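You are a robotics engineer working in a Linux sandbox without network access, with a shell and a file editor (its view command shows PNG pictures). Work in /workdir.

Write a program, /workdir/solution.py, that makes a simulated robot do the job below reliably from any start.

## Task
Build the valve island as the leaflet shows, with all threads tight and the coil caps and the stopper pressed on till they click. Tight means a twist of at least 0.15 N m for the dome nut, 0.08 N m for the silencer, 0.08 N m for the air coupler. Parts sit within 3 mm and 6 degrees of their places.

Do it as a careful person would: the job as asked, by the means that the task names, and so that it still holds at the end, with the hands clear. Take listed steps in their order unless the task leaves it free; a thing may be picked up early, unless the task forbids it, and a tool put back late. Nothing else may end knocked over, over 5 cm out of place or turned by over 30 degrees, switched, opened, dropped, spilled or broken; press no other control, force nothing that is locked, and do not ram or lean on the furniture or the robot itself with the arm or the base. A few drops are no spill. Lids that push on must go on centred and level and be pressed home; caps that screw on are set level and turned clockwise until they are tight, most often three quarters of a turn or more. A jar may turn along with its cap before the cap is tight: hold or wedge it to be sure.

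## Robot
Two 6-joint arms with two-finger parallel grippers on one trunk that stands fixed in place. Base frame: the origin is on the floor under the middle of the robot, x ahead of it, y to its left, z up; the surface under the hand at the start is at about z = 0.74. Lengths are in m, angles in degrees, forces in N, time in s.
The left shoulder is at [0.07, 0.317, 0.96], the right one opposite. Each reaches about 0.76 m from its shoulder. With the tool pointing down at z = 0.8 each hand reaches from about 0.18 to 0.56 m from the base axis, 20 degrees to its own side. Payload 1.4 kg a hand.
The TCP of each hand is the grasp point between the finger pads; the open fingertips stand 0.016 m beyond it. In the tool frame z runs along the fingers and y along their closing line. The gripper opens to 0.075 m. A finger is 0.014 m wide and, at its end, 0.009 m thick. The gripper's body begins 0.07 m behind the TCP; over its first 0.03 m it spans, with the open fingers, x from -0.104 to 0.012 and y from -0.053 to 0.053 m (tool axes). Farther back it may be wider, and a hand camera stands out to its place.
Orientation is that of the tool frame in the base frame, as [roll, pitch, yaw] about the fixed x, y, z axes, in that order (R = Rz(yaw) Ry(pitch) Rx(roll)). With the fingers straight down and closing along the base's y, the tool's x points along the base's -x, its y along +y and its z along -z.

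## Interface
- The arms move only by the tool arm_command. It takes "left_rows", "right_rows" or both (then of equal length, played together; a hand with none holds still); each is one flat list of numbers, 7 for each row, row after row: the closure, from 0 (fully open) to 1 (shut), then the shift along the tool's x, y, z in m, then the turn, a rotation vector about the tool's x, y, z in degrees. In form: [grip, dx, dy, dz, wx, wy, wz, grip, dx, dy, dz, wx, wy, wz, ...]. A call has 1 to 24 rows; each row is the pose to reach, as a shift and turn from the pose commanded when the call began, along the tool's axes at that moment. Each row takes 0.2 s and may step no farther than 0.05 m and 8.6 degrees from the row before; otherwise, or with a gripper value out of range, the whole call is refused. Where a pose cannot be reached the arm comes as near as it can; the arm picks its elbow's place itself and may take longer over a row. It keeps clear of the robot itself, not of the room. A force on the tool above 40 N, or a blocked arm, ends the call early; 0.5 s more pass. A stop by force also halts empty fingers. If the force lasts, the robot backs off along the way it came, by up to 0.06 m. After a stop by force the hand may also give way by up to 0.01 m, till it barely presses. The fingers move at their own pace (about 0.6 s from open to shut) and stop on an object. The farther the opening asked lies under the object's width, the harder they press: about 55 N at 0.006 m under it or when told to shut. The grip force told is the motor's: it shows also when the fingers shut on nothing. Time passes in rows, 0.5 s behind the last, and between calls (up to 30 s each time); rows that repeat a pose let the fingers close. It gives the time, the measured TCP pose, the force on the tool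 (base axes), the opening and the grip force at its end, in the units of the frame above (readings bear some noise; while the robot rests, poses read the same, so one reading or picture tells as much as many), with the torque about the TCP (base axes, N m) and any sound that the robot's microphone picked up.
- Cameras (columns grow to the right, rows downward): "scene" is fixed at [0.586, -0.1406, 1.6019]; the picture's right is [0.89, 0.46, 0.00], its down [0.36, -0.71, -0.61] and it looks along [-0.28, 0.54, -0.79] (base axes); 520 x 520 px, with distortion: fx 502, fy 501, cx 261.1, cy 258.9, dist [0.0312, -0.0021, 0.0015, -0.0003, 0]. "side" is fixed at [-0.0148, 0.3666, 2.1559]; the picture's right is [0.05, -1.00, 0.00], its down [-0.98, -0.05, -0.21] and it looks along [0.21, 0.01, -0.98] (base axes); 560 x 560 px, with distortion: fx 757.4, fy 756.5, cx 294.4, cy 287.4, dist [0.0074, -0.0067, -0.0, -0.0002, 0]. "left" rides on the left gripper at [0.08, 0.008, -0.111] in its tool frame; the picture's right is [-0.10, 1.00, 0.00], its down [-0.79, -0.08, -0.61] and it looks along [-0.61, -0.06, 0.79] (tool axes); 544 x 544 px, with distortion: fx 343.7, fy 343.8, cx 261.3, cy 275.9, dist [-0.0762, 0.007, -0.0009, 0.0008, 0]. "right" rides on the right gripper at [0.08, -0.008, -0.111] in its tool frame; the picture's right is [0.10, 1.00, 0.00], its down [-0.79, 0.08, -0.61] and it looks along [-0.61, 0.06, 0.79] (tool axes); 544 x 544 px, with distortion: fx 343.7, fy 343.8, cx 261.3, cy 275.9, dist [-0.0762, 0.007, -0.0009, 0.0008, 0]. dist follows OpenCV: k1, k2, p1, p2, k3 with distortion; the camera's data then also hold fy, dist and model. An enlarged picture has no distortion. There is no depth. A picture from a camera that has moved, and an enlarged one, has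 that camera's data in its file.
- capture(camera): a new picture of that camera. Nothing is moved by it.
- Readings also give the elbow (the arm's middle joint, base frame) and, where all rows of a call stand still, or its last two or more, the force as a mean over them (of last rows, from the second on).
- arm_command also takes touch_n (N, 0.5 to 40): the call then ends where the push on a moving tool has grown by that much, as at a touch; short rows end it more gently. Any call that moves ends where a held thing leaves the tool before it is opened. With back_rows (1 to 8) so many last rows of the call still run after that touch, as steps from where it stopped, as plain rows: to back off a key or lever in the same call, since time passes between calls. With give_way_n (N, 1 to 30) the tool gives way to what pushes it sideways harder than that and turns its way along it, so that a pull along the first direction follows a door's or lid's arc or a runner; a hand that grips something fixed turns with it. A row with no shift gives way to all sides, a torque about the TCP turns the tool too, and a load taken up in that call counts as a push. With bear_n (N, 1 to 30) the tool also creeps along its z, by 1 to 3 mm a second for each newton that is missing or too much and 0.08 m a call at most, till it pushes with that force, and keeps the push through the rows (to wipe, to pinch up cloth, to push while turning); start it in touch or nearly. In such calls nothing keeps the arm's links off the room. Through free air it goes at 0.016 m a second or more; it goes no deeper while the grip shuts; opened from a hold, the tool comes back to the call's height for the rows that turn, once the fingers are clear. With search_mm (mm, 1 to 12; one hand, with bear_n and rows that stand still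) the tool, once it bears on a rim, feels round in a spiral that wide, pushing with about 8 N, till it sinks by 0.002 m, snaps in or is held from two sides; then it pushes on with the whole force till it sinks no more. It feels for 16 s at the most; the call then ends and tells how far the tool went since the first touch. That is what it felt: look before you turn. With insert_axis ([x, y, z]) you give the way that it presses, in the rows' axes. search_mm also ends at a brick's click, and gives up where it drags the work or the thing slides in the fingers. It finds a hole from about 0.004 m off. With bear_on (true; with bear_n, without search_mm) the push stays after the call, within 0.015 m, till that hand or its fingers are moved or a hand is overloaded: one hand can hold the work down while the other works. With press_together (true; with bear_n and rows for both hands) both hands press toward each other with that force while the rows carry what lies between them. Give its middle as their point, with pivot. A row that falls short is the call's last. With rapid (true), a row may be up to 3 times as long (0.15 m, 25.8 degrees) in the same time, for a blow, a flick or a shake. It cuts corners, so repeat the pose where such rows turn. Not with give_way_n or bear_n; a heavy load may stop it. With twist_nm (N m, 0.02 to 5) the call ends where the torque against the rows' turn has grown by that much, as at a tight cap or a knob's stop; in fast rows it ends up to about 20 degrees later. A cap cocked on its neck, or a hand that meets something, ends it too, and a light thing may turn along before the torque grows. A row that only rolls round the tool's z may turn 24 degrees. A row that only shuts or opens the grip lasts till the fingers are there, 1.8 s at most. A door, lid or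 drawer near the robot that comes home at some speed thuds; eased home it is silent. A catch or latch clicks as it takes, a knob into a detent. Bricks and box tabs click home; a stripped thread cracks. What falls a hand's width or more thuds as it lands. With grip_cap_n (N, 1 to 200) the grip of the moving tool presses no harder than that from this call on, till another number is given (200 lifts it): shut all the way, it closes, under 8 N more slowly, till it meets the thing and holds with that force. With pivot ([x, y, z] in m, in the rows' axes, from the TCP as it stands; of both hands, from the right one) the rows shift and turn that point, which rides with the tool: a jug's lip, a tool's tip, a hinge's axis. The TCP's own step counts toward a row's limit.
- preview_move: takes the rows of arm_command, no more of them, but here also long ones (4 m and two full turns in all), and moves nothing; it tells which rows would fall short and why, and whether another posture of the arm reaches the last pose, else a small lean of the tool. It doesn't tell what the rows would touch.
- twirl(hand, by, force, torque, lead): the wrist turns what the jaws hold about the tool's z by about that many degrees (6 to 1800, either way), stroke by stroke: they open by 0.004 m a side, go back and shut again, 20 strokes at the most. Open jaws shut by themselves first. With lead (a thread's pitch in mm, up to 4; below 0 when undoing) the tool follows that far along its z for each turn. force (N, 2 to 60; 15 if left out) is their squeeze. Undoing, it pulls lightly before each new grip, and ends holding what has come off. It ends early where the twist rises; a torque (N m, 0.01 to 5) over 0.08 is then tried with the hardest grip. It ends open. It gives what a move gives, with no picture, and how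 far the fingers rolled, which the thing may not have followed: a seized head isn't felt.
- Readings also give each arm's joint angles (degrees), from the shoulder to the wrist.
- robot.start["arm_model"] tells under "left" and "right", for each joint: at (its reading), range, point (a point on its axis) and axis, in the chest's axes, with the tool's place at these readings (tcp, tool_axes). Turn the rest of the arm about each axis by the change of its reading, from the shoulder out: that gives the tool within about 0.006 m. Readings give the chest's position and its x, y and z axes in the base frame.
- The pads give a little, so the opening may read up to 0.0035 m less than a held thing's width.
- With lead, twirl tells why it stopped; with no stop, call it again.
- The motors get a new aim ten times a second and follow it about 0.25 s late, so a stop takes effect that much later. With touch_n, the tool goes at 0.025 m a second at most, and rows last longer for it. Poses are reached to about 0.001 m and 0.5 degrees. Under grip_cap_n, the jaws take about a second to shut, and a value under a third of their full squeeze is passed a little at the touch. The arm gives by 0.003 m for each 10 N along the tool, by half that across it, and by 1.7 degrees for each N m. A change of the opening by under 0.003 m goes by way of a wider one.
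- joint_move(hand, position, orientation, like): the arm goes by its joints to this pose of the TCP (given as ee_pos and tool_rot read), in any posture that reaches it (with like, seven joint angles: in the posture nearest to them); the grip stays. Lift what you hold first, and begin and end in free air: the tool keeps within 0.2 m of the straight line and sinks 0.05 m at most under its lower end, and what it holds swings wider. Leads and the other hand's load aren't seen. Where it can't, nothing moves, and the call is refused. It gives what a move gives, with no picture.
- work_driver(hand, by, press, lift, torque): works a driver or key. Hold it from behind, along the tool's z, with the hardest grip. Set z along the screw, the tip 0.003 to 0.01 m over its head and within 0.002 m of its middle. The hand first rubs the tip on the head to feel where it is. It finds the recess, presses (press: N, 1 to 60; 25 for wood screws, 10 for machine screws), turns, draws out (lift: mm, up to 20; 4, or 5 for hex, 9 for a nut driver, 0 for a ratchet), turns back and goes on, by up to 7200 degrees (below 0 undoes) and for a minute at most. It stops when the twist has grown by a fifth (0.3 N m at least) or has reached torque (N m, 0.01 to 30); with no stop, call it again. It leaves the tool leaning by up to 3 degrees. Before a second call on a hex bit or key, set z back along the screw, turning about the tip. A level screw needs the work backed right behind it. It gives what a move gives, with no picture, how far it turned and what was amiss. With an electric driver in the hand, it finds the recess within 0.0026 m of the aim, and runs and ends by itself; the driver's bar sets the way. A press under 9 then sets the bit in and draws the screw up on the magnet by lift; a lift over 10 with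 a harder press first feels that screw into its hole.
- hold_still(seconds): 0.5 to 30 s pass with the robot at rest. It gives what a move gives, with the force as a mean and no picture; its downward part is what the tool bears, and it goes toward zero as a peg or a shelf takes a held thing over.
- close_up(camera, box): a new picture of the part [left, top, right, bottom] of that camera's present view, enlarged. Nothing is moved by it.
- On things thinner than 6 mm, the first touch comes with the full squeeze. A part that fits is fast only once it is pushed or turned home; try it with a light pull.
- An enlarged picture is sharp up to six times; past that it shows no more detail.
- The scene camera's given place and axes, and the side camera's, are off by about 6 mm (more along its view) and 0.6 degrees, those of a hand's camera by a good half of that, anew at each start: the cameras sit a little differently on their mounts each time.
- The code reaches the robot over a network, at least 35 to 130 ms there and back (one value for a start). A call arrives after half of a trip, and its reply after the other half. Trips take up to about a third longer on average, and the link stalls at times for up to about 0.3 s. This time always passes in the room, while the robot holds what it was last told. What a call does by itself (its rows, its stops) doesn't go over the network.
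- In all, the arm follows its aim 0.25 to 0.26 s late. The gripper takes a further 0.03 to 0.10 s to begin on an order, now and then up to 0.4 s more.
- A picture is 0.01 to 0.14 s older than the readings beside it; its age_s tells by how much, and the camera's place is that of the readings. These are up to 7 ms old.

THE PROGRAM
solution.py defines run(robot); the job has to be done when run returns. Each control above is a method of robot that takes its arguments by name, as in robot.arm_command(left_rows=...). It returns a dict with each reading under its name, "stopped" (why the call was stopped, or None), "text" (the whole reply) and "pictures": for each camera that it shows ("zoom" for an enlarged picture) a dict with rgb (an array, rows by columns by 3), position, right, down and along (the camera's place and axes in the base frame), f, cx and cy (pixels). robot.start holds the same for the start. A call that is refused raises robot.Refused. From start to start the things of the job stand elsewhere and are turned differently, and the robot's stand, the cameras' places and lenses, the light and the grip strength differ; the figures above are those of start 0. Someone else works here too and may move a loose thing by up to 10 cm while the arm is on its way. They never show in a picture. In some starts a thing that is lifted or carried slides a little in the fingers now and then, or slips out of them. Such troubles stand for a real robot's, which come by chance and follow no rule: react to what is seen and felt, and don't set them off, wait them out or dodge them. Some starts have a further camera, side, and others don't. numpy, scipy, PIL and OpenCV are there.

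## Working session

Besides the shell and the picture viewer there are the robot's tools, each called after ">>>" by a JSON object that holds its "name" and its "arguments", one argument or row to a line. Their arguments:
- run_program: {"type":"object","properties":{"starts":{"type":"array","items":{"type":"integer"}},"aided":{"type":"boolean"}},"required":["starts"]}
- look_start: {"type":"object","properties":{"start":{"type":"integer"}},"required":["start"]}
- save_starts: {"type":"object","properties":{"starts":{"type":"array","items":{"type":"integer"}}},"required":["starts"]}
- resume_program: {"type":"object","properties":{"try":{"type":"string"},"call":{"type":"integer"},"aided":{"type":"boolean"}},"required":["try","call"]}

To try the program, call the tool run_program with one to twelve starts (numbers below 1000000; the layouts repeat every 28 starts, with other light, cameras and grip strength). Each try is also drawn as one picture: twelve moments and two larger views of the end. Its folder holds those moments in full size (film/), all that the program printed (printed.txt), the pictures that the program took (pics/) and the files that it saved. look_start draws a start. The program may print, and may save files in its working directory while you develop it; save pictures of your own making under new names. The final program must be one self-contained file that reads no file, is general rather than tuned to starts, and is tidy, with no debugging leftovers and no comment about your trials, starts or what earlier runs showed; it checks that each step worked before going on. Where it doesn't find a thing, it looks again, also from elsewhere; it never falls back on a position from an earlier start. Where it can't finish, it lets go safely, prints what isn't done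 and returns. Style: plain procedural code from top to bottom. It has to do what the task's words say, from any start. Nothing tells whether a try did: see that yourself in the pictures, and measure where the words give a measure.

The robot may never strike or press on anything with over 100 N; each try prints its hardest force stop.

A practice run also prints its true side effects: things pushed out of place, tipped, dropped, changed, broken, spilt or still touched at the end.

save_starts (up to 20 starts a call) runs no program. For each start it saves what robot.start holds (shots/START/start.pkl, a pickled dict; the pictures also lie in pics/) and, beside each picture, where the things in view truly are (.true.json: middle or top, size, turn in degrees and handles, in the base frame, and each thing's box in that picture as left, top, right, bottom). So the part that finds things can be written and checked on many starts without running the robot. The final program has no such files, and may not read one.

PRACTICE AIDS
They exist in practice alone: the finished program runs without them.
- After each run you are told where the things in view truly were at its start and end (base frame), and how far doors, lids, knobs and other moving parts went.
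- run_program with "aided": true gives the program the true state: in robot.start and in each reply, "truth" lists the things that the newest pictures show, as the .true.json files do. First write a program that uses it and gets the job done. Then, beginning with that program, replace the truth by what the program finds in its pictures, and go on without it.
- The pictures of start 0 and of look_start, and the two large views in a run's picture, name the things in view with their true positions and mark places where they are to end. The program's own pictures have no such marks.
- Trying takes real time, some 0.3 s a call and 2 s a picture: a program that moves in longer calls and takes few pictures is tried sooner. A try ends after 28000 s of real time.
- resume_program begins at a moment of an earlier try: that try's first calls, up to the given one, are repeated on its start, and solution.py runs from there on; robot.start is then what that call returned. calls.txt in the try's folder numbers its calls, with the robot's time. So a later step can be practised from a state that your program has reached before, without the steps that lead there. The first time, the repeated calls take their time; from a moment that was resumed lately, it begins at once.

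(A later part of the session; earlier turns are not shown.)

View /workdir/pics/s.png

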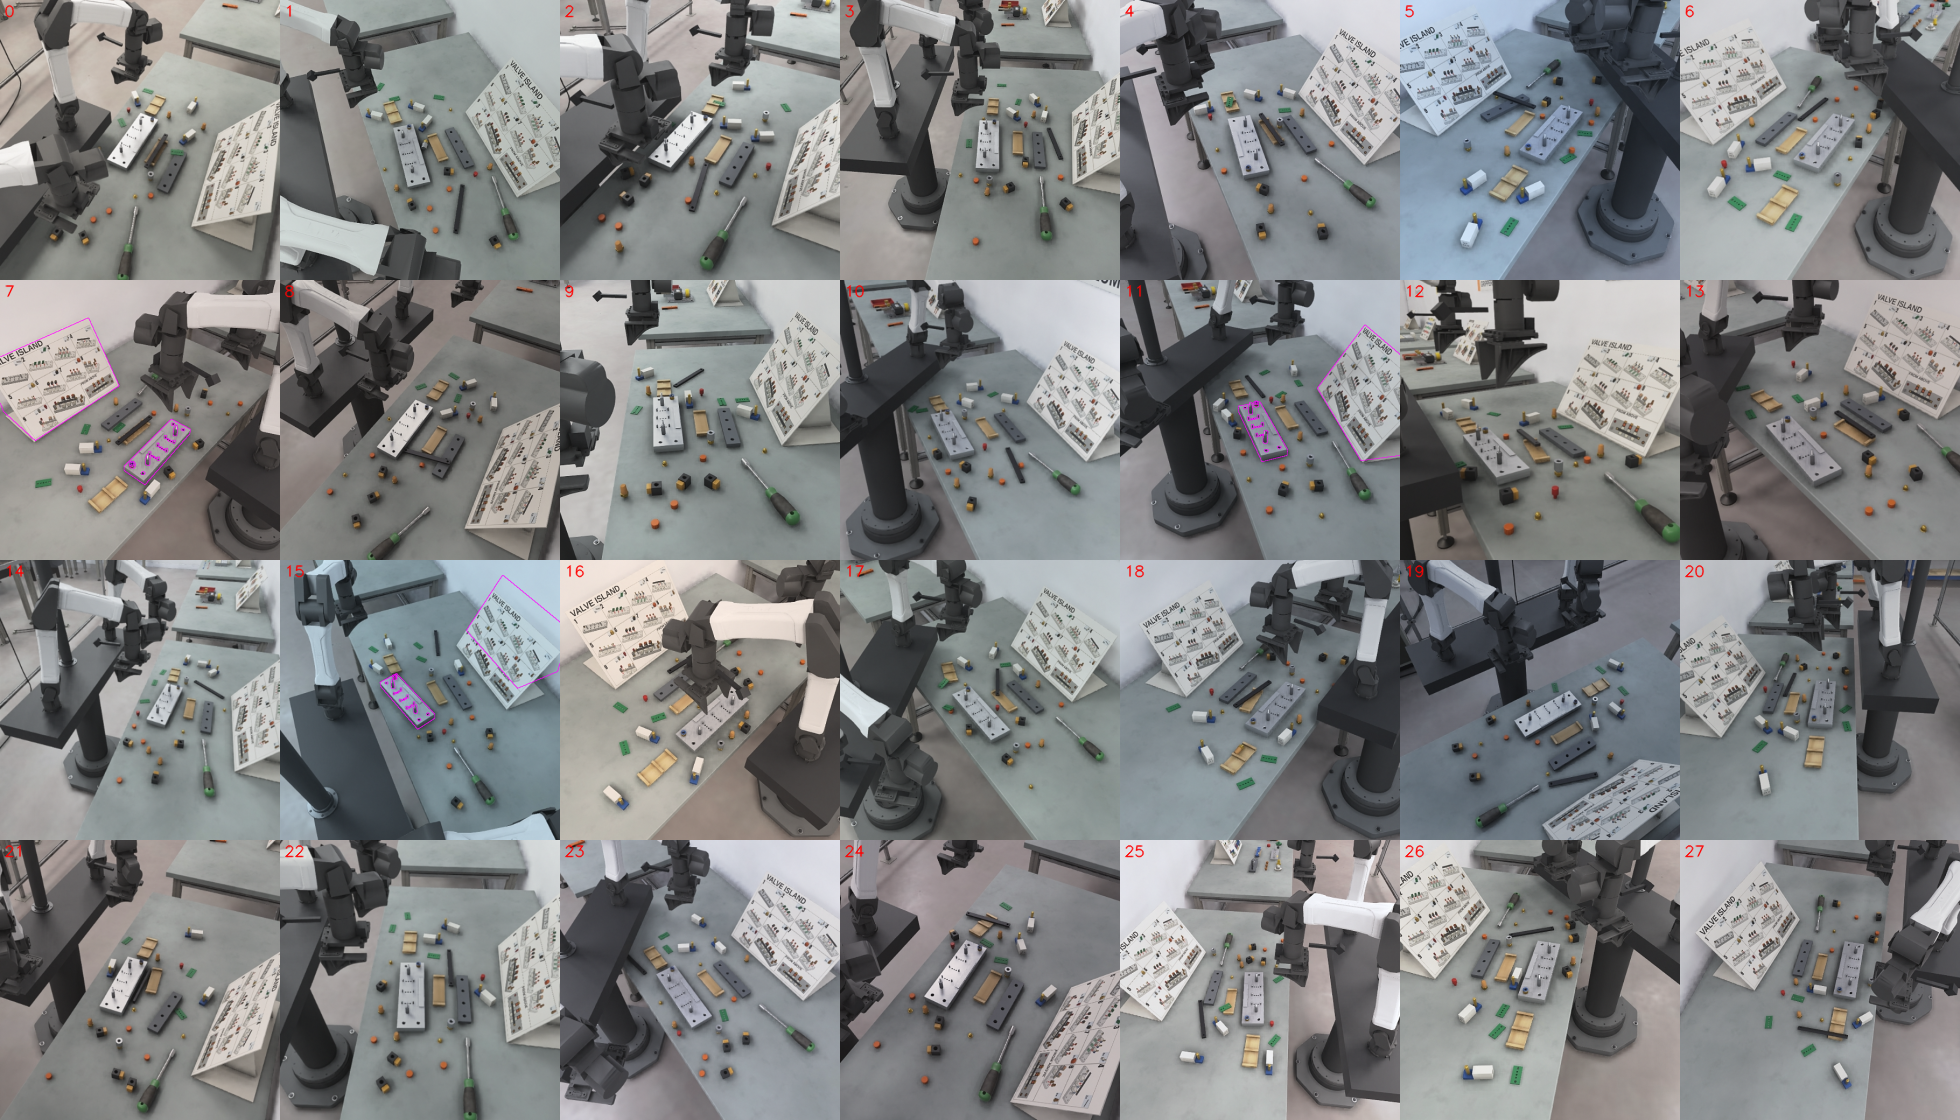

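```bash
cd /workdir; wc -l src/*.py dev/*.py; cat src/a_geometry.py
```

```text
   159 src/a_geometry.py
   144 src/b_shapes.py
    32 src/c_colours.py
   350 src/d_vision.py
   151 src/e_calibration.py
   129 src/f_motion.py
   187 src/g_finding.py
    66 dev/base0.py
     4 dev/build.py
    36 dev/cal1.py
    46 dev/cal2.py
    23 dev/cal3.py
    15 dev/cal4.py
    44 dev/colour0.py
    10 dev/data.py
    55 dev/dims.py
   123 dev/eng0.py
    23 dev/exp1.py
    47 dev/exp2.py
    28 dev/exp3.py
    21 dev/exp4.py
    19 dev/gmm.py
    11 dev/kin0.py
  1152 dev/prog.py
    16 dev/sheet.py
    24 dev/truecam.py
    26 dev/util.py
  2941 total
"""Builds the valve island with two soft arms, guided by the cameras on the hands.

The program calibrates each arm against the manifold, finds the parts by matching
solid models to its pictures, plans grasps that suit both the pick and the fit,
and checks each part on the manifold before it goes on to the next.
"""
import itertools
from types import SimpleNamespace as Record

import cv2
import numpy as np
from scipy.spatial.transform import Rotation

MM = 1e-3
DEG = np.pi / 180
TABLE = 0.74
UP = np.array([0.0, 0.0, 1.0])


# ---------------------------------------------------------------- poses

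def turn(axis, angle):
    """Rotation about the x (0), y (1) or z (2) axis."""
    c, s = np.cos(angle), np.sin(angle)
    if axis == 0:
        return np.array([[1, 0, 0], [0, c, -s], [0, s, c]])
    if axis == 1:
        return np.array([[c, 0, s], [0, 1, 0], [-s, 0, c]])
    return np.array([[c, -s, 0], [s, c, 0], [0, 0, 1]])


def pose(R=np.eye(3), p=(0, 0, 0)):
    T = np.eye(4)
    T[:3, :3] = R
    T[:3, 3] = p
    return T


def inverse(T):
    return pose(T[:3, :3].T, -T[:3, :3].T @ T[:3, 3])


def apply(T, points):
    return points @ T[:3, :3].T + T[:3, 3]


def shift(x):
    """The pose for a shift and a rotation vector."""
    return pose(cv2.Rodrigues(np.array(x[3:6], float))[0], x[:3])


def unshift(T):
    return np.concatenate([T[:3, 3], Rotation.from_matrix(T[:3, :3]).as_rotvec()])


def moved(T, step):
    return pose(T[:3, :3], T[:3, 3] + step)


def spun(T, angle, centre=None):
    """T turned about the vertical through centre."""
    centre = T[:3, 3] if centre is None else centre
    R = turn(2, angle)
    return pose(R @ T[:3, :3], centre + R @ (T[:3, 3] - centre))


def norm(v):
    return np.sqrt((np.asarray(v) ** 2).sum(-1))


def slope(function, x, columns=None):
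    """Jacobian of a function by finite differences."""
    base = function(x)
    J = np.zeros((len(base), len(x)))
    for k in range(len(x)) if columns is None else columns:
        step = x.copy()
        step[k] += 1e-5
        J[:, k] = (function(step) - base) / 1e-5
    return J


# ---------------------------------------------------------------- the arms

SIDE = {"left": 1, "right": -1}
LOWEST = np.array([-125, -80, 21, -88, -88, -118]) * DEG
HIGHEST = np.array([125, 115, 170, 88, 88, 118]) * DEG
STIFFNESS = np.array([80.0, 80, 80, 10, 10, 10])
FINGERS_DOWN = np.diag([-1.0, 1, -1])
UPPER_ARM = 0.264
FOREARM = np.array([0.245, 0, 0.06])
WRIST = 0.0741
WRIST_TO_TCP = np.array([-0.044, 0, -0.1662])
FULL_OPENING = 0.075


def shoulder(hand):
    return np.array([0.06, 0.3 * SIDE[hand], 0.96])


def linkage(hand, q):
    """The TCP's pose, and each joint's axis and a point on it."""
    heading = turn(2, q[0])
    upper = heading @ turn(1, q[1])
    fore = upper @ turn(1, q[2] - np.pi / 2)
    pitch = fore @ turn(1, q[3] - np.pi / 2)
    roll = pitch @ turn(0, q[4]) @ turn(2, q[5])
    p0 = shoulder(hand)
    p1 = p0 + heading[:, 0] * 0.02
    p2 = p1 + upper[:, 2] * UPPER_ARM
    p3 = p2 + fore @ FOREARM
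    p4 = p3 - pitch[:, 2] * WRIST
    axes = np.array([UP, heading[:, 1], heading[:, 1], heading[:, 1], pitch[:, 0], roll[:, 2]])
    return pose(roll @ FINGERS_DOWN, p4 + roll @ WRIST_TO_TCP), axes, np.array([p0, p1, p2, p3, p4, p4])


def forward(hand, q):
    return linkage(hand, q)[0]


def jacobian(hand, q):
    T, axes, points = linkage(hand, q)
    return np.vstack([np.cross(axes, T[:3, 3] - points).T, axes.T])


def backward(hand, T):
    """Joint angles for one TCP pose or for many; the elbow is straight where it is out of reach."""
    R = T[..., :3, :3] @ FINGERS_DOWN
    wrist = T[..., :3, 3] - R @ WRIST_TO_TCP - shoulder(hand)
    heading = np.arctan2(wrist[..., 1], wrist[..., 0])
    c, s = np.cos(heading)[..., None], np.sin(heading)[..., None]
    ahead, across = c * R[..., 0, :] + s * R[..., 1, :], c * R[..., 1, :] - s * R[..., 0, :]
    pitch = np.arctan2(ahead[..., 2], R[..., 2, 2])
    out = np.hypot(wrist[..., 0], wrist[..., 1]) - 0.02 + WRIST * np.sin(pitch)
    up = wrist[..., 2] + WRIST * np.cos(pitch)
    fore = norm(FOREARM)
    bend = np.arccos(np.clip((out ** 2 + up ** 2 - UPPER_ARM ** 2 - fore ** 2) / (2 * UPPER_ARM * fore), -1, 1))
    lift = np.arctan2(out, up) - np.arctan2(fore * np.sin(bend), UPPER_ARM + fore * np.cos(bend))
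    elbow = bend + np.arctan2(FOREARM[2], FOREARM[0])
    return np.stack([heading, lift, elbow, pitch + np.pi - lift - elbow,
                     -np.arcsin(np.clip(across[..., 2], -1, 1)), np.arctan2(across[..., 0], across[..., 1])], -1)


def weight_torque(q):
    """Torque of the arm's own weight on each joint, for one posture or for many."""
    lift, fore, pitch = q[..., 1], q[..., 1] + q[..., 2] - np.pi / 2, q[..., 1] + q[..., 2] + q[..., 3] - np.pi
    wrist = 0.147 * np.cos(pitch) - np.sin(pitch) * (1.02 + 0.55 * np.cos(q[..., 4]))
    elbow = wrist + 20.6 * (FOREARM[0] * np.cos(fore) + FOREARM[2] * np.sin(fore))
    return np.stack([0 * lift, elbow + 8.16 * np.sin(lift), elbow, wrist,
                     -0.55 * np.sin(q[..., 4]) * np.cos(pitch), 0 * lift], -1)


def joints_read(reply, hand):
    q, side = np.array(reply[hand + "_joint angles"]) * DEG, SIDE[hand]
    return np.array([-side * q[0], q[1], q[3], q[4], side * (q[5] - np.pi / 2), side * q[6]])


def pointing(p, yaw, tilt=0.0):
    """Fingers down at p, the camera looking toward yaw; a positive tilt raises its gaze."""
    return pose(turn(2, yaw) @ turn(1, -tilt) @ FINGERS_DOWN, p)
```

```bash
cd /workdir; cat src/b_shapes.py; cat src/d_vision.py
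```

```text
# ---------------------------------------------------------------- solid models (given in mm)

def circle(n, phase=0.0):
    angle = phase + np.arange(n) * 2 * np.pi / n
    return np.c_[np.cos(angle), np.sin(angle)]


def prism(lower, upper, z0, z1, stuff, holes=(), round_=None):
    """A convex solid between two outlines. A hole is (x, y, radius, height of its floor)."""
    a = np.c_[lower, np.full(len(lower), z0)] * MM
    b = np.c_[upper, np.full(len(upper), z1)] * MM
    sides = np.cross(np.roll(a, -1, 0) - a, b - a)
    sides /= norm(sides)[:, None]
    corners = np.vstack([a, b])
    middle = corners.mean(0)
    return Record(a=a, b=b, z0=z0 * MM, z1=z1 * MM, stuff=stuff, round=round_, corners=corners, middle=middle,
                  normals=np.vstack([UP, -UP, sides]), offsets=np.r_[z1 * MM, -z0 * MM, (sides * a).sum(1)],
                  holes=np.array(holes, float).reshape(-1, 4) * MM, radius=norm(corners - middle).max())


def rectangle(x0, x1, y0, y1):
    return np.array([[x0, y0], [x1, y0], [x1, y1], [x0, y1]], float)


def block(x0, x1, y0, y1, z0, z1, stuff, holes=()):
    return prism(rectangle(x0, x1, y0, y1), rectangle(x0, x1, y0, y1), z0, z1, stuff, holes)


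def cone(r0, r1, z0, z1, stuff, at=(0, 0), bore=None):
    rim = circle(20) * 1.006
    holes = [(*at, *bore)] if bore else ()
    return prism(at + rim * r0, at + rim * r1, z0, z1, stuff, holes, np.array([*at, r0, r1]) * MM)


def hexagon(across_flats, z0, z1, stuff):
    outline = circle(6) * across_flats / np.sqrt(3)
    return prism(outline, outline, z0, z1, stuff)


def model(solids, sign=(), symmetry=1, lying=()):
    """sign: the stuffs that betray the thing; lying: the own directions that may point up, besides z."""
    corners = np.vstack([s.corners for s in solids])
    middle = (corners.min(0) + corners.max(0)) / 2
    parting = np.zeros((len(solids), len(solids), 4))
    for (i, a), (j, b) in itertools.permutations(enumerate(solids), 2):
        normals, offsets = np.vstack([a.normals, -b.normals]), np.r_[a.offsets, -b.offsets]
        k = ((b.corners @ normals.T).min(0) - (a.corners @ normals.T).max(0)).argmax()
        parting[i, j] = *normals[k], offsets[k]
    rims = [(i, np.c_[(x, y) + r * circle(12), np.full(12, z)], z == s.z1)
            for i, s in enumerate(solids) for x, y, r, floor in s.holes
            for z in (s.z1, s.z0)[:1 + (floor <= s.z0)] if r > 0]
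    return Record(solids=solids, sign=sign, symmetry=symmetry, lying=np.array(lying, float).reshape(-1, 3),
                  corners=corners, middle=middle, radius=norm(corners - middle).max(), parting=parting, rims=rims,
                  points=np.vstack([corners] + [rim for _, rim, _ in rims]),
                  ends=np.cumsum([0] + [len(s.corners) for s in solids] + [12] * len(rims)))


PLATE = 26
STATIONS = (-46, 0, 46)
STUDS = ((-80, -12), (80, -12))
VENTS = ((118, -22), (118, 22))
AIR_IN = (-118, -22)
FITTING = (-118, 22)
ROUND = 0

MODELS = {
    "manifold": model(
        [block(-135, 135, -42, 42, 0, PLATE, "alu",
               [(x, y, 2.45, PLATE - 1) for x in STATIONS for y in (-20, -12, -4)]
               + [(x, y, 5, PLATE - 10) for x, y in (*VENTS, AIR_IN)]),
         block(-60, 60, 24, 40, PLATE, PLATE + 3, "alu")]
        + [cone(2.45, 2.45, PLATE, PLATE + 11, "steel", (x, y)) for x in STATIONS for y in (-30, 6)]
        + [cone(6, 6, PLATE, 58, "steel", at) for at in STUDS]
        + [cone(2.9, 2.9, 58, 72, "steel", at) for at in STUDS]
        + [cone(8, 8, PLATE, PLATE + 11, "brass", FITTING), cone(8, 8, PLATE + 11, PLATE + 14, "blue", FITTING, (4, PLATE + 12))],
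        sign=["blue"]),
    "gasket": model(
        [block(-12, 12, -24, 24, 0, 3, "green",
               [(0, y, 2.95, 0) for y in (-18, 18)] + [(0, y, 2.2, 0) for y in (-8, 0, 8)])],
        sign=["green"], symmetry=2),
    "valve": model(
        [block(-11, 11, -24, 24, 0, 30.5, "white"), block(-11, 11, 24, 50, 0, 12, "blue"),
         cone(4.35, 4.35, 12, 48, "brass", (0, 37))],
        sign=["blue"], lying=[(1, 0, 0), (-1, 0, 0), (0, 1, 0)]),
    "bar": model(
        [block(-89, 89, -8, 8, 0, 8, "black", [(x, 0, 3.35, 0) for x in (-80, 80)])],
        sign=["black"], symmetry=2, lying=[(0, 1, 0)]),
    "nut": model(
        [cone(7, 7, 0, 1.1, "brass"), hexagon(10, 1.1, 9.3, "brass"),
         cone(4.7, 3.7, 9.3, 11.8, "brass"), cone(3.7, 1.5, 11.8, 13, "brass")],
        sign=["brass"], symmetry=6, lying=[(0, 1, 0.25)]),
    "coil": model(
        [block(-11, 11, -12, 12, 0, 26, "black", [(0, 0, 4.9, 0)]), block(-9.4, 9.4, 12, 24, 4.5, 22.3, "amber")],
        sign=["amber"], lying=[(1, 0, 0), (0, 1, 0)]),
    "cap": model(
        [cone(9, 9, 0, 12, "orange"), cone(9, 8, 12, 13, "orange")],
        sign=["orange"], symmetry=ROUND, lying=[(0, 1, 0)]),
    "silencer": model(
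        [cone(4.4, 4.4, 0, 6, "brass"), hexagon(17, 6, 15, "brass"),
         cone(8, 6.8, 15, 36, "copper"), cone(6.8, 5, 36, 38, "copper")],
        sign=["copper"], symmetry=6, lying=[(0, 1, 0.06)]),
    "coupler": model(
        [cone(4.5, 4.5, 0, 6, "brass"), hexagon(17, 6, 15, "brass"),
         cone(8.5, 8.5, 15, 17.6, "steel"), cone(10.9, 10.9, 17.6, 41.5, "steel", bore=(5, 30))],
        sign=["brass"], symmetry=6, lying=[(0, 1, 0)]),
    "stopper": model(
        [cone(3.9, 3.9, 0, 11, "red"), cone(7.5, 7.5, 11, 26, "red")],
        sign=["red"], symmetry=ROUND, lying=[(0, 1, 0), (0, 0, -1)]),
    "long rest": model(
        [block(-64, 64, -20, 20, 0, 6, "wood")] + [block(x, x + 8, -20, 20, 6, 14, "wood") for x in (-64, 56)],
        sign=["wood"], symmetry=2),
    "wide rest": model(
        [block(-60, 60, -25, 25, 0, 6, "wood")] + [block(x, x + 8, -25, 25, 6, 12, "wood") for x in (-60, -4, 52)],
        sign=["wood"], symmetry=2),
    "holder": model(
        [block(-96, 96, -20, 20, 0, 16, "slate", [(x, 0, 5, 5) for x in (-76.5, -25.5, 25.5, 76.5)])],
        sign=["slate"], symmetry=2),
    "driver": model(
        [cone(6.5, 6.5, 0, 22, "steel"), cone(3.8, 3.8, 22, 126, "steel"), cone(11, 14, 126, 150, "green"),
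         cone(13.5, 17, 150, 205, "black"), cone(16, 11, 205, 229, "green")],
        sign=["black"], symmetry=ROUND, lying=[(0, 1, 0.052)]),
    "leaflet": model(
        [prism(rectangle(-211, 211, 0, 220), rectangle(-211, 211, 150, 152), 0, 260, "white")],
        sign=["white"]),
}


def finger(side, width):
    """One finger in the tool frame, from its tip back to the carriage."""
    sections = [(15.3, -6, 5.6, 0, 1.9), (0, -14, 6.2, 0.5, 5.8), (-12, -27, 6.6, 1, 10),
                (-28, -47, 7.2, 1.6, 15.5), (-44, -95, 8, 2.2, 21), (-54, -95, 8.5, 2.6, 24), (-72, -95, 8.5, 2.6, 24)]
    outlines = [rectangle(x0, x1, *sorted(side * (width / 2 / MM + np.array([y0, y1]))))
                for _, x0, x1, y0, y1 in sections]
    return [prism(outlines[k + 1], outlines[k], sections[k + 1][0], sections[k][0], "grip")
            for k in range(len(sections) - 1)]


def gripper(width):
    """The solids of the gripper that its own camera sees; the fingertips come first."""
    near, far = finger(1, width), finger(-1, width)
    carriage = block(-2, 9, width / 2 / MM - 30, width / 2 / MM + 24, -76, -62, "grip")
    return [near[0], far[0], *near[1:], *far[1:], carriage, block(-104, 12, -54, 54, -200, -72, "grip")]


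# ---------------------------------------------------------------- pictures

STUFFS = {name: k for k, name in enumerate(COLOURS)}
SHADE_BINS = np.array([[-2.8, 1.2, 32], [-2.0, 3.6, 56], [-3.0, 3.6, 56]])
CHROMA_KNEE = 0.12


def colour_table():
    """For each stuff and each binned colour: how well it fits, from 0 to 1 for the stuff that fits best."""
    axes = [low + (np.arange(n) + 0.5) * (high - low) / n for low, high, n in SHADE_BINS]
    colours = np.stack(np.meshgrid(*axes, indexing="ij"), -1).reshape(-1, 3)
    density = np.zeros((len(COLOURS), len(colours)), np.float32)
    for k, clusters in enumerate(COLOURS.values()):
        for weight, *numbers in clusters:
            root = np.zeros((3, 3))
            root[np.tril_indices(3)] = numbers[3:]
            offset = (colours - numbers[:3]) @ np.linalg.inv(root).T
            density[k] += weight / np.diag(root).prod() * (1 + (offset ** 2).sum(1) / 8) ** -5.5
    return density / np.maximum(density.max(0), 1e-3)


FITS = colour_table()
LOG_FITS = np.log(FITS + 0.03)


def shades(rgb, table_colour):
    """Brightness and two hues of each pixel, as measured against the table's colour."""
    u = np.log((np.asarray(rgb, np.float32) / np.float32(table_colour)) + 0.06) - np.float32(np.log(1.06))
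    return np.stack([u.mean(-1), np.arcsinh((u[..., 0] - u[..., 1]) / CHROMA_KNEE),
                     np.arcsinh((u[..., 1] - u[..., 2]) / CHROMA_KNEE)], -1)


def colour_codes(rgb, table_colour):
    low, high, n = SHADE_BINS.T.astype(np.float32)
    k = np.clip((shades(rgb, table_colour) - low) / (high - low) * n, 0, n - 1).astype(np.int32)
    return (k[..., 0] * int(n[1]) + k[..., 1]) * int(n[2]) + k[..., 2]


def view_of(picture):
    """A picture with its camera: pose in the base frame, lens, and a mask of the pixels to pass over."""
    u, _, vt = np.linalg.svd(np.array([picture["right"], picture["down"], picture["along"]]).T)
    rgb = np.ascontiguousarray(picture["rgb"], np.uint8)
    return Record(pose=pose(u @ vt, picture["position"]), rgb=rgb, hidden=np.zeros(rgb.shape[:2], np.uint8),
                  f=np.array([picture["f"], picture.get("fy", picture["f"])]), c=np.array([picture["cx"], picture["cy"]]),
                  dist=np.array(picture.get("dist", np.zeros(5)), float), table=None)


def project(view, points):
    """Pixels of points given in the camera's frame."""
    z = np.maximum(points[..., 2], 1e-2)
    x, y = points[..., 0] / z, points[..., 1] / z
    if view.dist.any():
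        k1, k2, p1, p2, k3 = view.dist
        r = np.minimum(x * x + y * y, 2.0)
        gain = 1 + r * (k1 + r * (k2 + r * k3))
        x, y = x * gain + p1 * 2 * x * y + p2 * (r + 2 * x * x), y * gain + p1 * (r + 2 * y * y) + p2 * 2 * x * y
    return np.clip(np.stack([x, y], -1) * view.f + view.c, -2e4, 2e4)


def pixels_of(view, points):
    return project(view, apply(inverse(view.pose), points))


def rays_of(view, pixels):
    """Unit rays through pixels, in the camera's frame."""
    plain = ((np.asarray(pixels, float).reshape(-1, 2) - view.c) / view.f).reshape(-1, 1, 2)
    rays = np.c_[cv2.undistortPoints(plain, np.eye(3), view.dist).reshape(-1, 2), np.ones(len(plain))]
    return rays / norm(rays)[:, None]


def on_level(view, pixels, height):
    """Where the rays through pixels meet a level plane."""
    rays = rays_of(view, pixels) @ view.pose[:3, :3].T
    return view.pose[:3, 3] + rays * ((height - view.pose[2, 3]) / np.minimum(rays[:, 2:], -1e-3))


def in_sight(view, pixels, border=0):
    rows, columns = view.hidden.shape
    inside = (pixels >= border).all(-1) & (pixels < [columns - 1 - border, rows - 1 - border]).all(-1)
    x, y = np.clip(pixels[..., 0], 0, columns - 1), np.clip(pixels[..., 1], 0, rows - 1)
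    return inside & (view.hidden[y.astype(int), x.astype(int)] == 0)


def sample(image, pixels):
    pixels = pixels.astype(np.float32)
    return cv2.remap(image, pixels[..., 0], pixels[..., 1], cv2.INTER_LINEAR, borderMode=cv2.BORDER_REPLICATE)


def cut_out(view, low, high, scale):
    """The part of a view between two pixels, at another scale; what lies outside of it is masked."""
    size = tuple(int(n) for n in np.maximum(np.ceil((high - low) * scale), 2))
    warp = np.c_[np.eye(2) * scale, -low * scale]
    first = np.clip(low - 8, 0, np.array(view.hidden.shape[::-1]) - 2).astype(int)
    last = np.maximum(high + 8, first + 2).astype(int)
    rgb = view.rgb[first[1]:last[1], first[0]:last[0]]
    if scale < 0.8:
        rgb = cv2.GaussianBlur(rgb, (0, 0), 0.4 / scale)
    rgb = cv2.warpAffine(rgb, np.c_[np.eye(2) * scale, (first - low) * scale], size, borderMode=cv2.BORDER_REPLICATE)
    hidden = cv2.warpAffine(view.hidden, warp, size, flags=cv2.INTER_NEAREST, borderValue=1)
    return Record(pose=view.pose, rgb=rgb, hidden=hidden, f=view.f * scale, c=(view.c - low) * scale,
                  dist=view.dist, table=view.table)


def paint(canvas, view, shape, T, value=None):
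    """Draws a model at the pose T, each pixel holding the number of its stuff."""
    T = inverse(view.pose) @ T
    points = apply(T, shape.points)
    if points[:, 2].max() < 0.02:
        return canvas
    pixels = np.round(project(view, points) * 16).astype(np.int32)
    eye = -T[:3, 3] @ T[:3, :3]
    in_front = shape.parting[..., :3] @ eye > shape.parting[..., 3]
    for i in np.argsort(-in_front.sum(1)):
        solid = shape.solids[i]
        outline = cv2.convexHull(pixels[shape.ends[i]:shape.ends[i + 1]])
        cv2.fillConvexPoly(canvas, outline, value or STUFFS[solid.stuff], cv2.LINE_8, 4)
        for k, (owner, _, on_top) in enumerate(shape.rims if len(solid.holes) and not value else (), len(shape.solids)):
            if owner == i and (eye[2] > solid.z1 if on_top else eye[2] < solid.z0):
                cv2.fillConvexPoly(canvas, pixels[shape.ends[k]:shape.ends[k + 1]], STUFFS["hole"], cv2.LINE_8, 4)
    return canvas


def paint_things(view, things):
    canvas = np.zeros(view.hidden.shape, np.uint8)
    low = lambda thing: apply(thing.pose, MODELS[thing.kind].corners)[:, 2].min()
    for thing in sorted(things, key=lambda t: 20 * low(t) - norm(t.pose[:3, 3] - view.pose[:3, 3])):
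        shape = MODELS[thing.kind]
        middle = apply(inverse(view.pose) @ thing.pose, shape.middle)
        reach = 2.5 * shape.radius * view.f[0] / max(middle[2], 0.01)
        pixel = project(view, middle)
        if (pixel > -reach).all() and (pixel < np.array(canvas.shape[::-1]) + reach).all():
            paint(canvas, view, shape, thing.pose)
    return canvas


# ---------------------------------------------------------------- matching a model by its colours

def evidence_near(view, shape, middle, reach, others, extra=0.0):
    """A patch round a place, with each pixel's vote for each stuff as against what is known to be there."""
    at = apply(inverse(view.pose), middle)
    per_metre = view.f[0] * norm(at) / max(at[2], 0.02) ** 2
    scale = min(1.5, np.clip(shape.radius / (1.3 * MM), 17, 60) / (shape.radius * per_metre))
    half = (1.15 * shape.radius + reach + extra) * per_metre + 5 / scale
    centre, size = project(view, at), np.array(view.hidden.shape[::-1])
    slack = reach * per_metre + 5 / scale
    patch = cut_out(view, np.clip(centre - half, -slack, size), np.clip(centre + half, 0, size + slack), scale)
    codes = colour_codes(patch.rgb, patch.table)
    known = paint_things(patch, others)
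    plain = np.maximum(LOG_FITS[STUFFS["table"], codes], LOG_FITS[STUFFS["floor"], codes] - 1)
    votes = LOG_FITS[:, codes] - np.where(known > 0, np.maximum(LOG_FITS[known, codes], plain), plain) - 0.6
    votes = np.where(known > 0, np.maximum(votes, -1.0), votes)
    votes[:, patch.hidden > 0] = -0.1
    patch.votes, patch.codes, patch.known, patch.per_metre = votes.astype(np.float32), codes, known, per_metre * scale
    return patch


def slide(patch, shape, T, reach):
    """The best place for a pose within some pixels of where it is; gives the votes won and the pose."""
    rows, columns = patch.hidden.shape
    canvas = paint(np.zeros((rows, columns), np.uint8), patch, shape, T)
    canvas[:reach] = canvas[-reach:] = canvas[:, :reach] = canvas[:, -reach:] = 0
    inside = np.flatnonzero(canvas)
    if not len(inside):
        return -1e9, T
    stride = 1 + reach // 7
    dx, dy = (grid.ravel() for grid in np.meshgrid(*[np.arange(-(reach // stride), reach // stride + 1) * stride] * 2))
    cells = canvas.ravel()[inside].astype(np.int32) * (rows * columns) + inside
    thin = 1 + len(cells) * len(dx) // 150000 * 2
    scores = patch.votes.ravel()[cells[::thin] + (dy * columns + dx)[:, None]].sum(1) * thin
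    k = scores.argmax()
    if dx[k] or dy[k]:
        middle = apply(T, shape.middle)
        T = moved(T, on_level(patch, pixels_of(patch, middle) + [dx[k], dy[k]], middle[2])[0] - middle)
    return float(scores[k]), T


def match(patch, shape, starts, reach, spread, rounds):
    """Slides each start over the patch, then varies the best in height, tilt and turn by about spread."""
    score, T = max((slide(patch, shape, T, max(int(reach * patch.per_metre), 2)) for T in starts), key=lambda r: r[0])
    score, T = slide(patch, shape, T, 2)
    random = np.random.default_rng(0)
    spread, total = np.asarray(spread, float), np.zeros(4)
    toll = 0.01 * abs(score)
    for k in range(rounds):
        step = random.normal(size=4) * (random.random(4) < 0.6) * 0.7 * 0.15 ** (k / rounds)
        middle = apply(T, shape.middle)
        rise, *angles = step * spread
        ray = middle - patch.pose[:3, 3]
        trial = pose(p=middle + ray * rise / min(ray[2], -0.3 * norm(ray))) @ shift([0, 0, 0, *angles]) @ moved(T, -middle)
        won, trial = slide(patch, shape, trial, 2)
        if won - toll * ((total + step) ** 2).sum() > score - toll * (total ** 2).sum():
            score, T, total = won, trial, total + step
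    return score, T


def judge(patch, shape, T):
    """How much of a model is in plain view, how well its colours fit, and how far they spill past its outline."""
    canvas = paint(np.zeros(patch.hidden.shape, np.uint8), patch, shape, T)
    whole = cv2.contourArea(cv2.convexHull(pixels_of(patch, apply(T, shape.corners)).astype(np.float32)))
    fits = FITS[canvas, patch.codes]
    covered = (patch.known > 0) & (FITS[patch.known, patch.codes] >= fits)
    open_ = (canvas > 0) & (patch.hidden == 0) & ~covered
    if open_.sum() < 12:
        return Record(seen=0.0, fit=0.0, spill=1.0, worth=0.0)
    kernel = np.ones((3, 3), np.uint8)
    ring = (cv2.dilate(canvas, kernel, iterations=4) > 0) & (cv2.dilate(canvas, kernel, iterations=1) == 0)
    spill = (patch.votes[STUFFS[shape.sign[0]]][ring] > 1.5).mean() if ring.any() else 0.0
    votes = patch.votes[(canvas[canvas > 0],) + np.nonzero(canvas)].sum()
    return Record(seen=open_.sum() / max(whole, (canvas > 0).sum()), fit=np.sqrt(fits[open_]).mean(), spill=spill,
                  worth=votes / (patch.per_metre * MM) ** 2)


# ---------------------------------------------------------------- fitting a model to edges

def cast(bodies, rays):
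    """Depth, and (body, solid, face) of what each ray hits. A body is (pose in the camera's frame, solids)."""
    depth, label = np.full(len(rays), np.inf), np.full((len(rays), 3), -1)
    for i, (T, solids) in enumerate(bodies):
        eye, directions = -T[:3, 3] @ T[:3, :3], rays @ T[:3, :3]
        for j, solid in enumerate(solids):
            to_middle = solid.middle - eye
            clear = to_middle @ to_middle - solid.radius ** 2
            k = np.flatnonzero(directions @ to_middle > np.sqrt(clear)) if clear > 0 else np.arange(len(rays))
            if not len(k):
                continue
            facing = directions[k] @ solid.normals.T
            t = (solid.offsets - solid.normals @ eye) / np.where(facing == 0, 1e-12, facing)
            entries = np.where(facing < 0, t, -np.inf)
            face, near = entries.argmax(1), entries.max(1)
            hit = (near < np.where(facing >= 0, t, np.inf).min(1)) & (near > 0) & (near < depth[k])
            if solid.round is not None:
                face = np.minimum(face, 2)
            for x, y, r, floor in solid.holes:
                top = norm(eye[:2] + directions[k, :2] * t[:, :1] - [x, y]) < r
                bottom = (norm(eye[:2] + directions[k, :2] * t[:, 1:2] - [x, y]) < r) & (floor <= solid.z0)
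                face = np.where((top & (face == 0)) | (bottom & (face == 1)), 99, face)
                hit &= ~(top & bottom)
            k = k[hit]
            depth[k] = near[hit]
            label[k] = np.c_[np.full(len(k), i), np.full(len(k), j), face[hit]]
    return depth, label


def outline(solid, eye, step):
    """Points, with their tangents, on all lines of a solid that may show as edges."""
    lines, circles = [], []
    if solid.round is None:
        for k in range(len(solid.a)):
            lines += [(solid.a[k - 1], solid.a[k]), (solid.b[k - 1], solid.b[k]), (solid.a[k], solid.b[k])]
    else:
        x, y, r0, r1 = solid.round
        circles += [(x, y, r0, solid.z0), (x, y, r1, solid.z1)]
        at_eye = r0 + (r1 - r0) * (eye[2] - solid.z0) / (solid.z1 - solid.z0)
        half = np.arccos(np.clip(at_eye / (np.hypot(eye[0] - x, eye[1] - y) + 1e-9), -0.999, 0.999))
        for angle in np.arctan2(eye[1] - y, eye[0] - x) + np.array([-half, half]):
            c, s = np.cos(angle), np.sin(angle)
            lines.append((np.array([x + r0 * c, y + r0 * s, solid.z0]), np.array([x + r1 * c, y + r1 * s, solid.z1])))
    for x, y, r, floor in solid.holes:
        circles += [(x, y, r, z) for z in (solid.z1, solid.z0)[:1 + (floor <= solid.z0)]]
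    points, tangents = [], []
    for a, b in lines:
        n = max(int(norm(b - a) / step), 1)
        points.append(a + (b - a) * ((np.arange(n) + 0.5) / n)[:, None])
        tangents.append(np.tile((b - a) / norm(b - a), (n, 1)))
    for x, y, r, z in circles:
        rim = circle(max(int(2 * np.pi * r / step), 10))
        points.append(np.c_[(x, y) + r * rim, np.full(len(rim), z)])
        tangents.append(np.c_[-rim[:, 1], rim[:, 0], np.zeros(len(rim))])
    return np.vstack(points), np.vstack(tangents)


def visible_edges(view, T, solids, others, count=None):
    """The edge points of a model that the camera should see, each with the stuff on its two sides."""
    eye = inverse(T)[:3, 3]
    parts = [outline(s, eye, 4 * norm(eye - s.middle) / view.f[0]) for s in solids[:count]]
    owner = np.concatenate([np.full(len(p), j) for j, (p, _) in enumerate(parts)])
    points, tangents = np.vstack([p for p, _ in parts]), np.vstack([t for _, t in parts])
    seen = apply(T, points)
    pixels = project(view, seen)
    keep = (seen[:, 2] > 0.02) & in_sight(view, pixels, 3)
    if keep.sum() < 8:
        return None
    points, tangents, owner, seen, pixels = (a[keep] for a in (points, tangents, owner, seen, pixels))
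    along = project(view, apply(T, points + 1e-4 * tangents)) - pixels
    across = np.c_[-along[:, 1], along[:, 0]] / (norm(along)[:, None] + 1e-12)
    aside = across * np.maximum(1.2, 2.5e-4 * view.f[0] / seen[:, 2])[:, None]
    depth, label = cast([(T, solids), *others], rays_of(view, np.vstack([pixels - aside, pixels + aside])))
    depth, label = depth.reshape(2, -1), label.reshape(2, -1, 3)
    own = (label[..., 0] == 0) & (label[..., 1] == owner)
    nearest = norm(seen) - 2 * MM
    bulge = np.array([0 if s.round is None else s.round[2] / 2 for s in solids])[owner]
    keep = (label[0] != label[1]).any(1) & own.any(0) & (own | (depth > nearest)).all(0) & (depth > nearest - bulge).all(0)
    if keep.sum() < 8:
        return None
    flip = ~own[0] | (own[1] & (label[0, :, 2] > label[1, :, 2]))
    across[flip] *= -1
    outer = np.where(flip[:, None], label[0], label[1])
    stuffs = np.array([STUFFS[s.stuff] for s in solids] + [0])
    hole = (outer[:, 0] == 0) & (outer[:, 2] == 99)
    same = (outer[:, 0] == 0) & (stuffs[np.where(outer[:, 0] == 0, outer[:, 1], -1)] == stuffs[owner])
    return Record(points=points[keep], pixels=pixels[keep], across=across[keep], stuff=stuffs[owner][keep],
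                  hole=hole[keep], same=same[keep])


def find_steps(view, edges, reach):
    """Looks across each edge for steps in colour, and rates them by their strength and by the stuff inside."""
    offsets = np.arange(-reach - 3, reach + 3.01, 0.5)
    line = edges.pixels[:, None] + offsets[None, :, None] * edges.across[:, None]
    along = np.c_[edges.across[:, 1], -edges.across[:, 0]][:, None]
    image = view.rgb.astype(np.float32)
    colours = sum(sample(image, line + k * along) for k in (-1, 0, 1)) / 3
    change = colours[:, 8:-4] - colours[:, 4:-8]
    strength = norm(change) / (colours[:, 6:-6].mean(2) * 0.25 + 0.2 * np.mean(view.table))
    strength *= ~edges.hole[:, None] | (change.sum(2) < 0)
    before, here, after = strength[:, :-2], strength[:, 1:-1], strength[:, 2:]
    fine = np.clip(0.5 * (before - after) / np.minimum(before - 2 * here + after, -1e-6), -0.5, 0.5)
    fits = np.sqrt(FITS[edges.stuff[:, None], colour_codes(colours, view.table)])
    inside, outside = fits[:, 2:-12], fits[:, 12:-2]
    likely = (0.2 + 0.8 * inside) * np.where(edges.same[:, None], 1, 1 - 0.6 * outside)
    edges.at = offsets[7:-7] + fine / 2
    edges.score = ((here > before) & (here >= after)) * here ** 2 / (here ** 2 + 0.09) * np.sqrt(np.minimum(here, 2) / 2) * likely
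    return edges


def fit_edges(view, T, solids, others, prior, start, blur, count=None):
    """Moves a model (pose T in the camera's frame) onto the picture's edges, held by a prior about start.

    Gives the pose, the information and pull of the edges there, and the share of edges that were found.
    """
    for blurs in ([blur] * 3 + [blur * 0.7] * 3, np.geomspace(max(blur * 0.6, 1), 1, 6), [1, 0.8, 0.8, 0.8]):
        edges = visible_edges(view, T, solids, others, count)
        if edges is None:
            return None
        find_steps(view, edges, int(2.5 * blurs[0]) + 1)
        misfit = lambda x: ((project(view, apply(T @ shift(x), edges.points)) - edges.pixels) * edges.across).sum(1)
        x, home = np.zeros(6), unshift(inverse(T) @ start)
        J = slope(misfit, x)
        for sigma in blurs:
            gaps = edges.at - misfit(x)[:, None]
            votes = edges.score * np.exp(-0.5 * (gaps / sigma) ** 2)
            total = votes.sum(1)
            gap, found = (votes * gaps).sum(1) / (total + 1e-9), total / (total + 0.1)
            weight = found * np.where(edges.hole, 2, 1) / sigma ** 2 / 4
            H, pull = J.T @ (J * weight[:, None]), J.T @ (weight * gap)
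            step = np.linalg.solve(H + prior, pull + prior @ (home - x))
            x += step
        T = T @ shift(x)
    return Record(pose=T, H=H, pull=pull - H @ step, quality=found.mean(), support=found.sum(), edges=edges)
```

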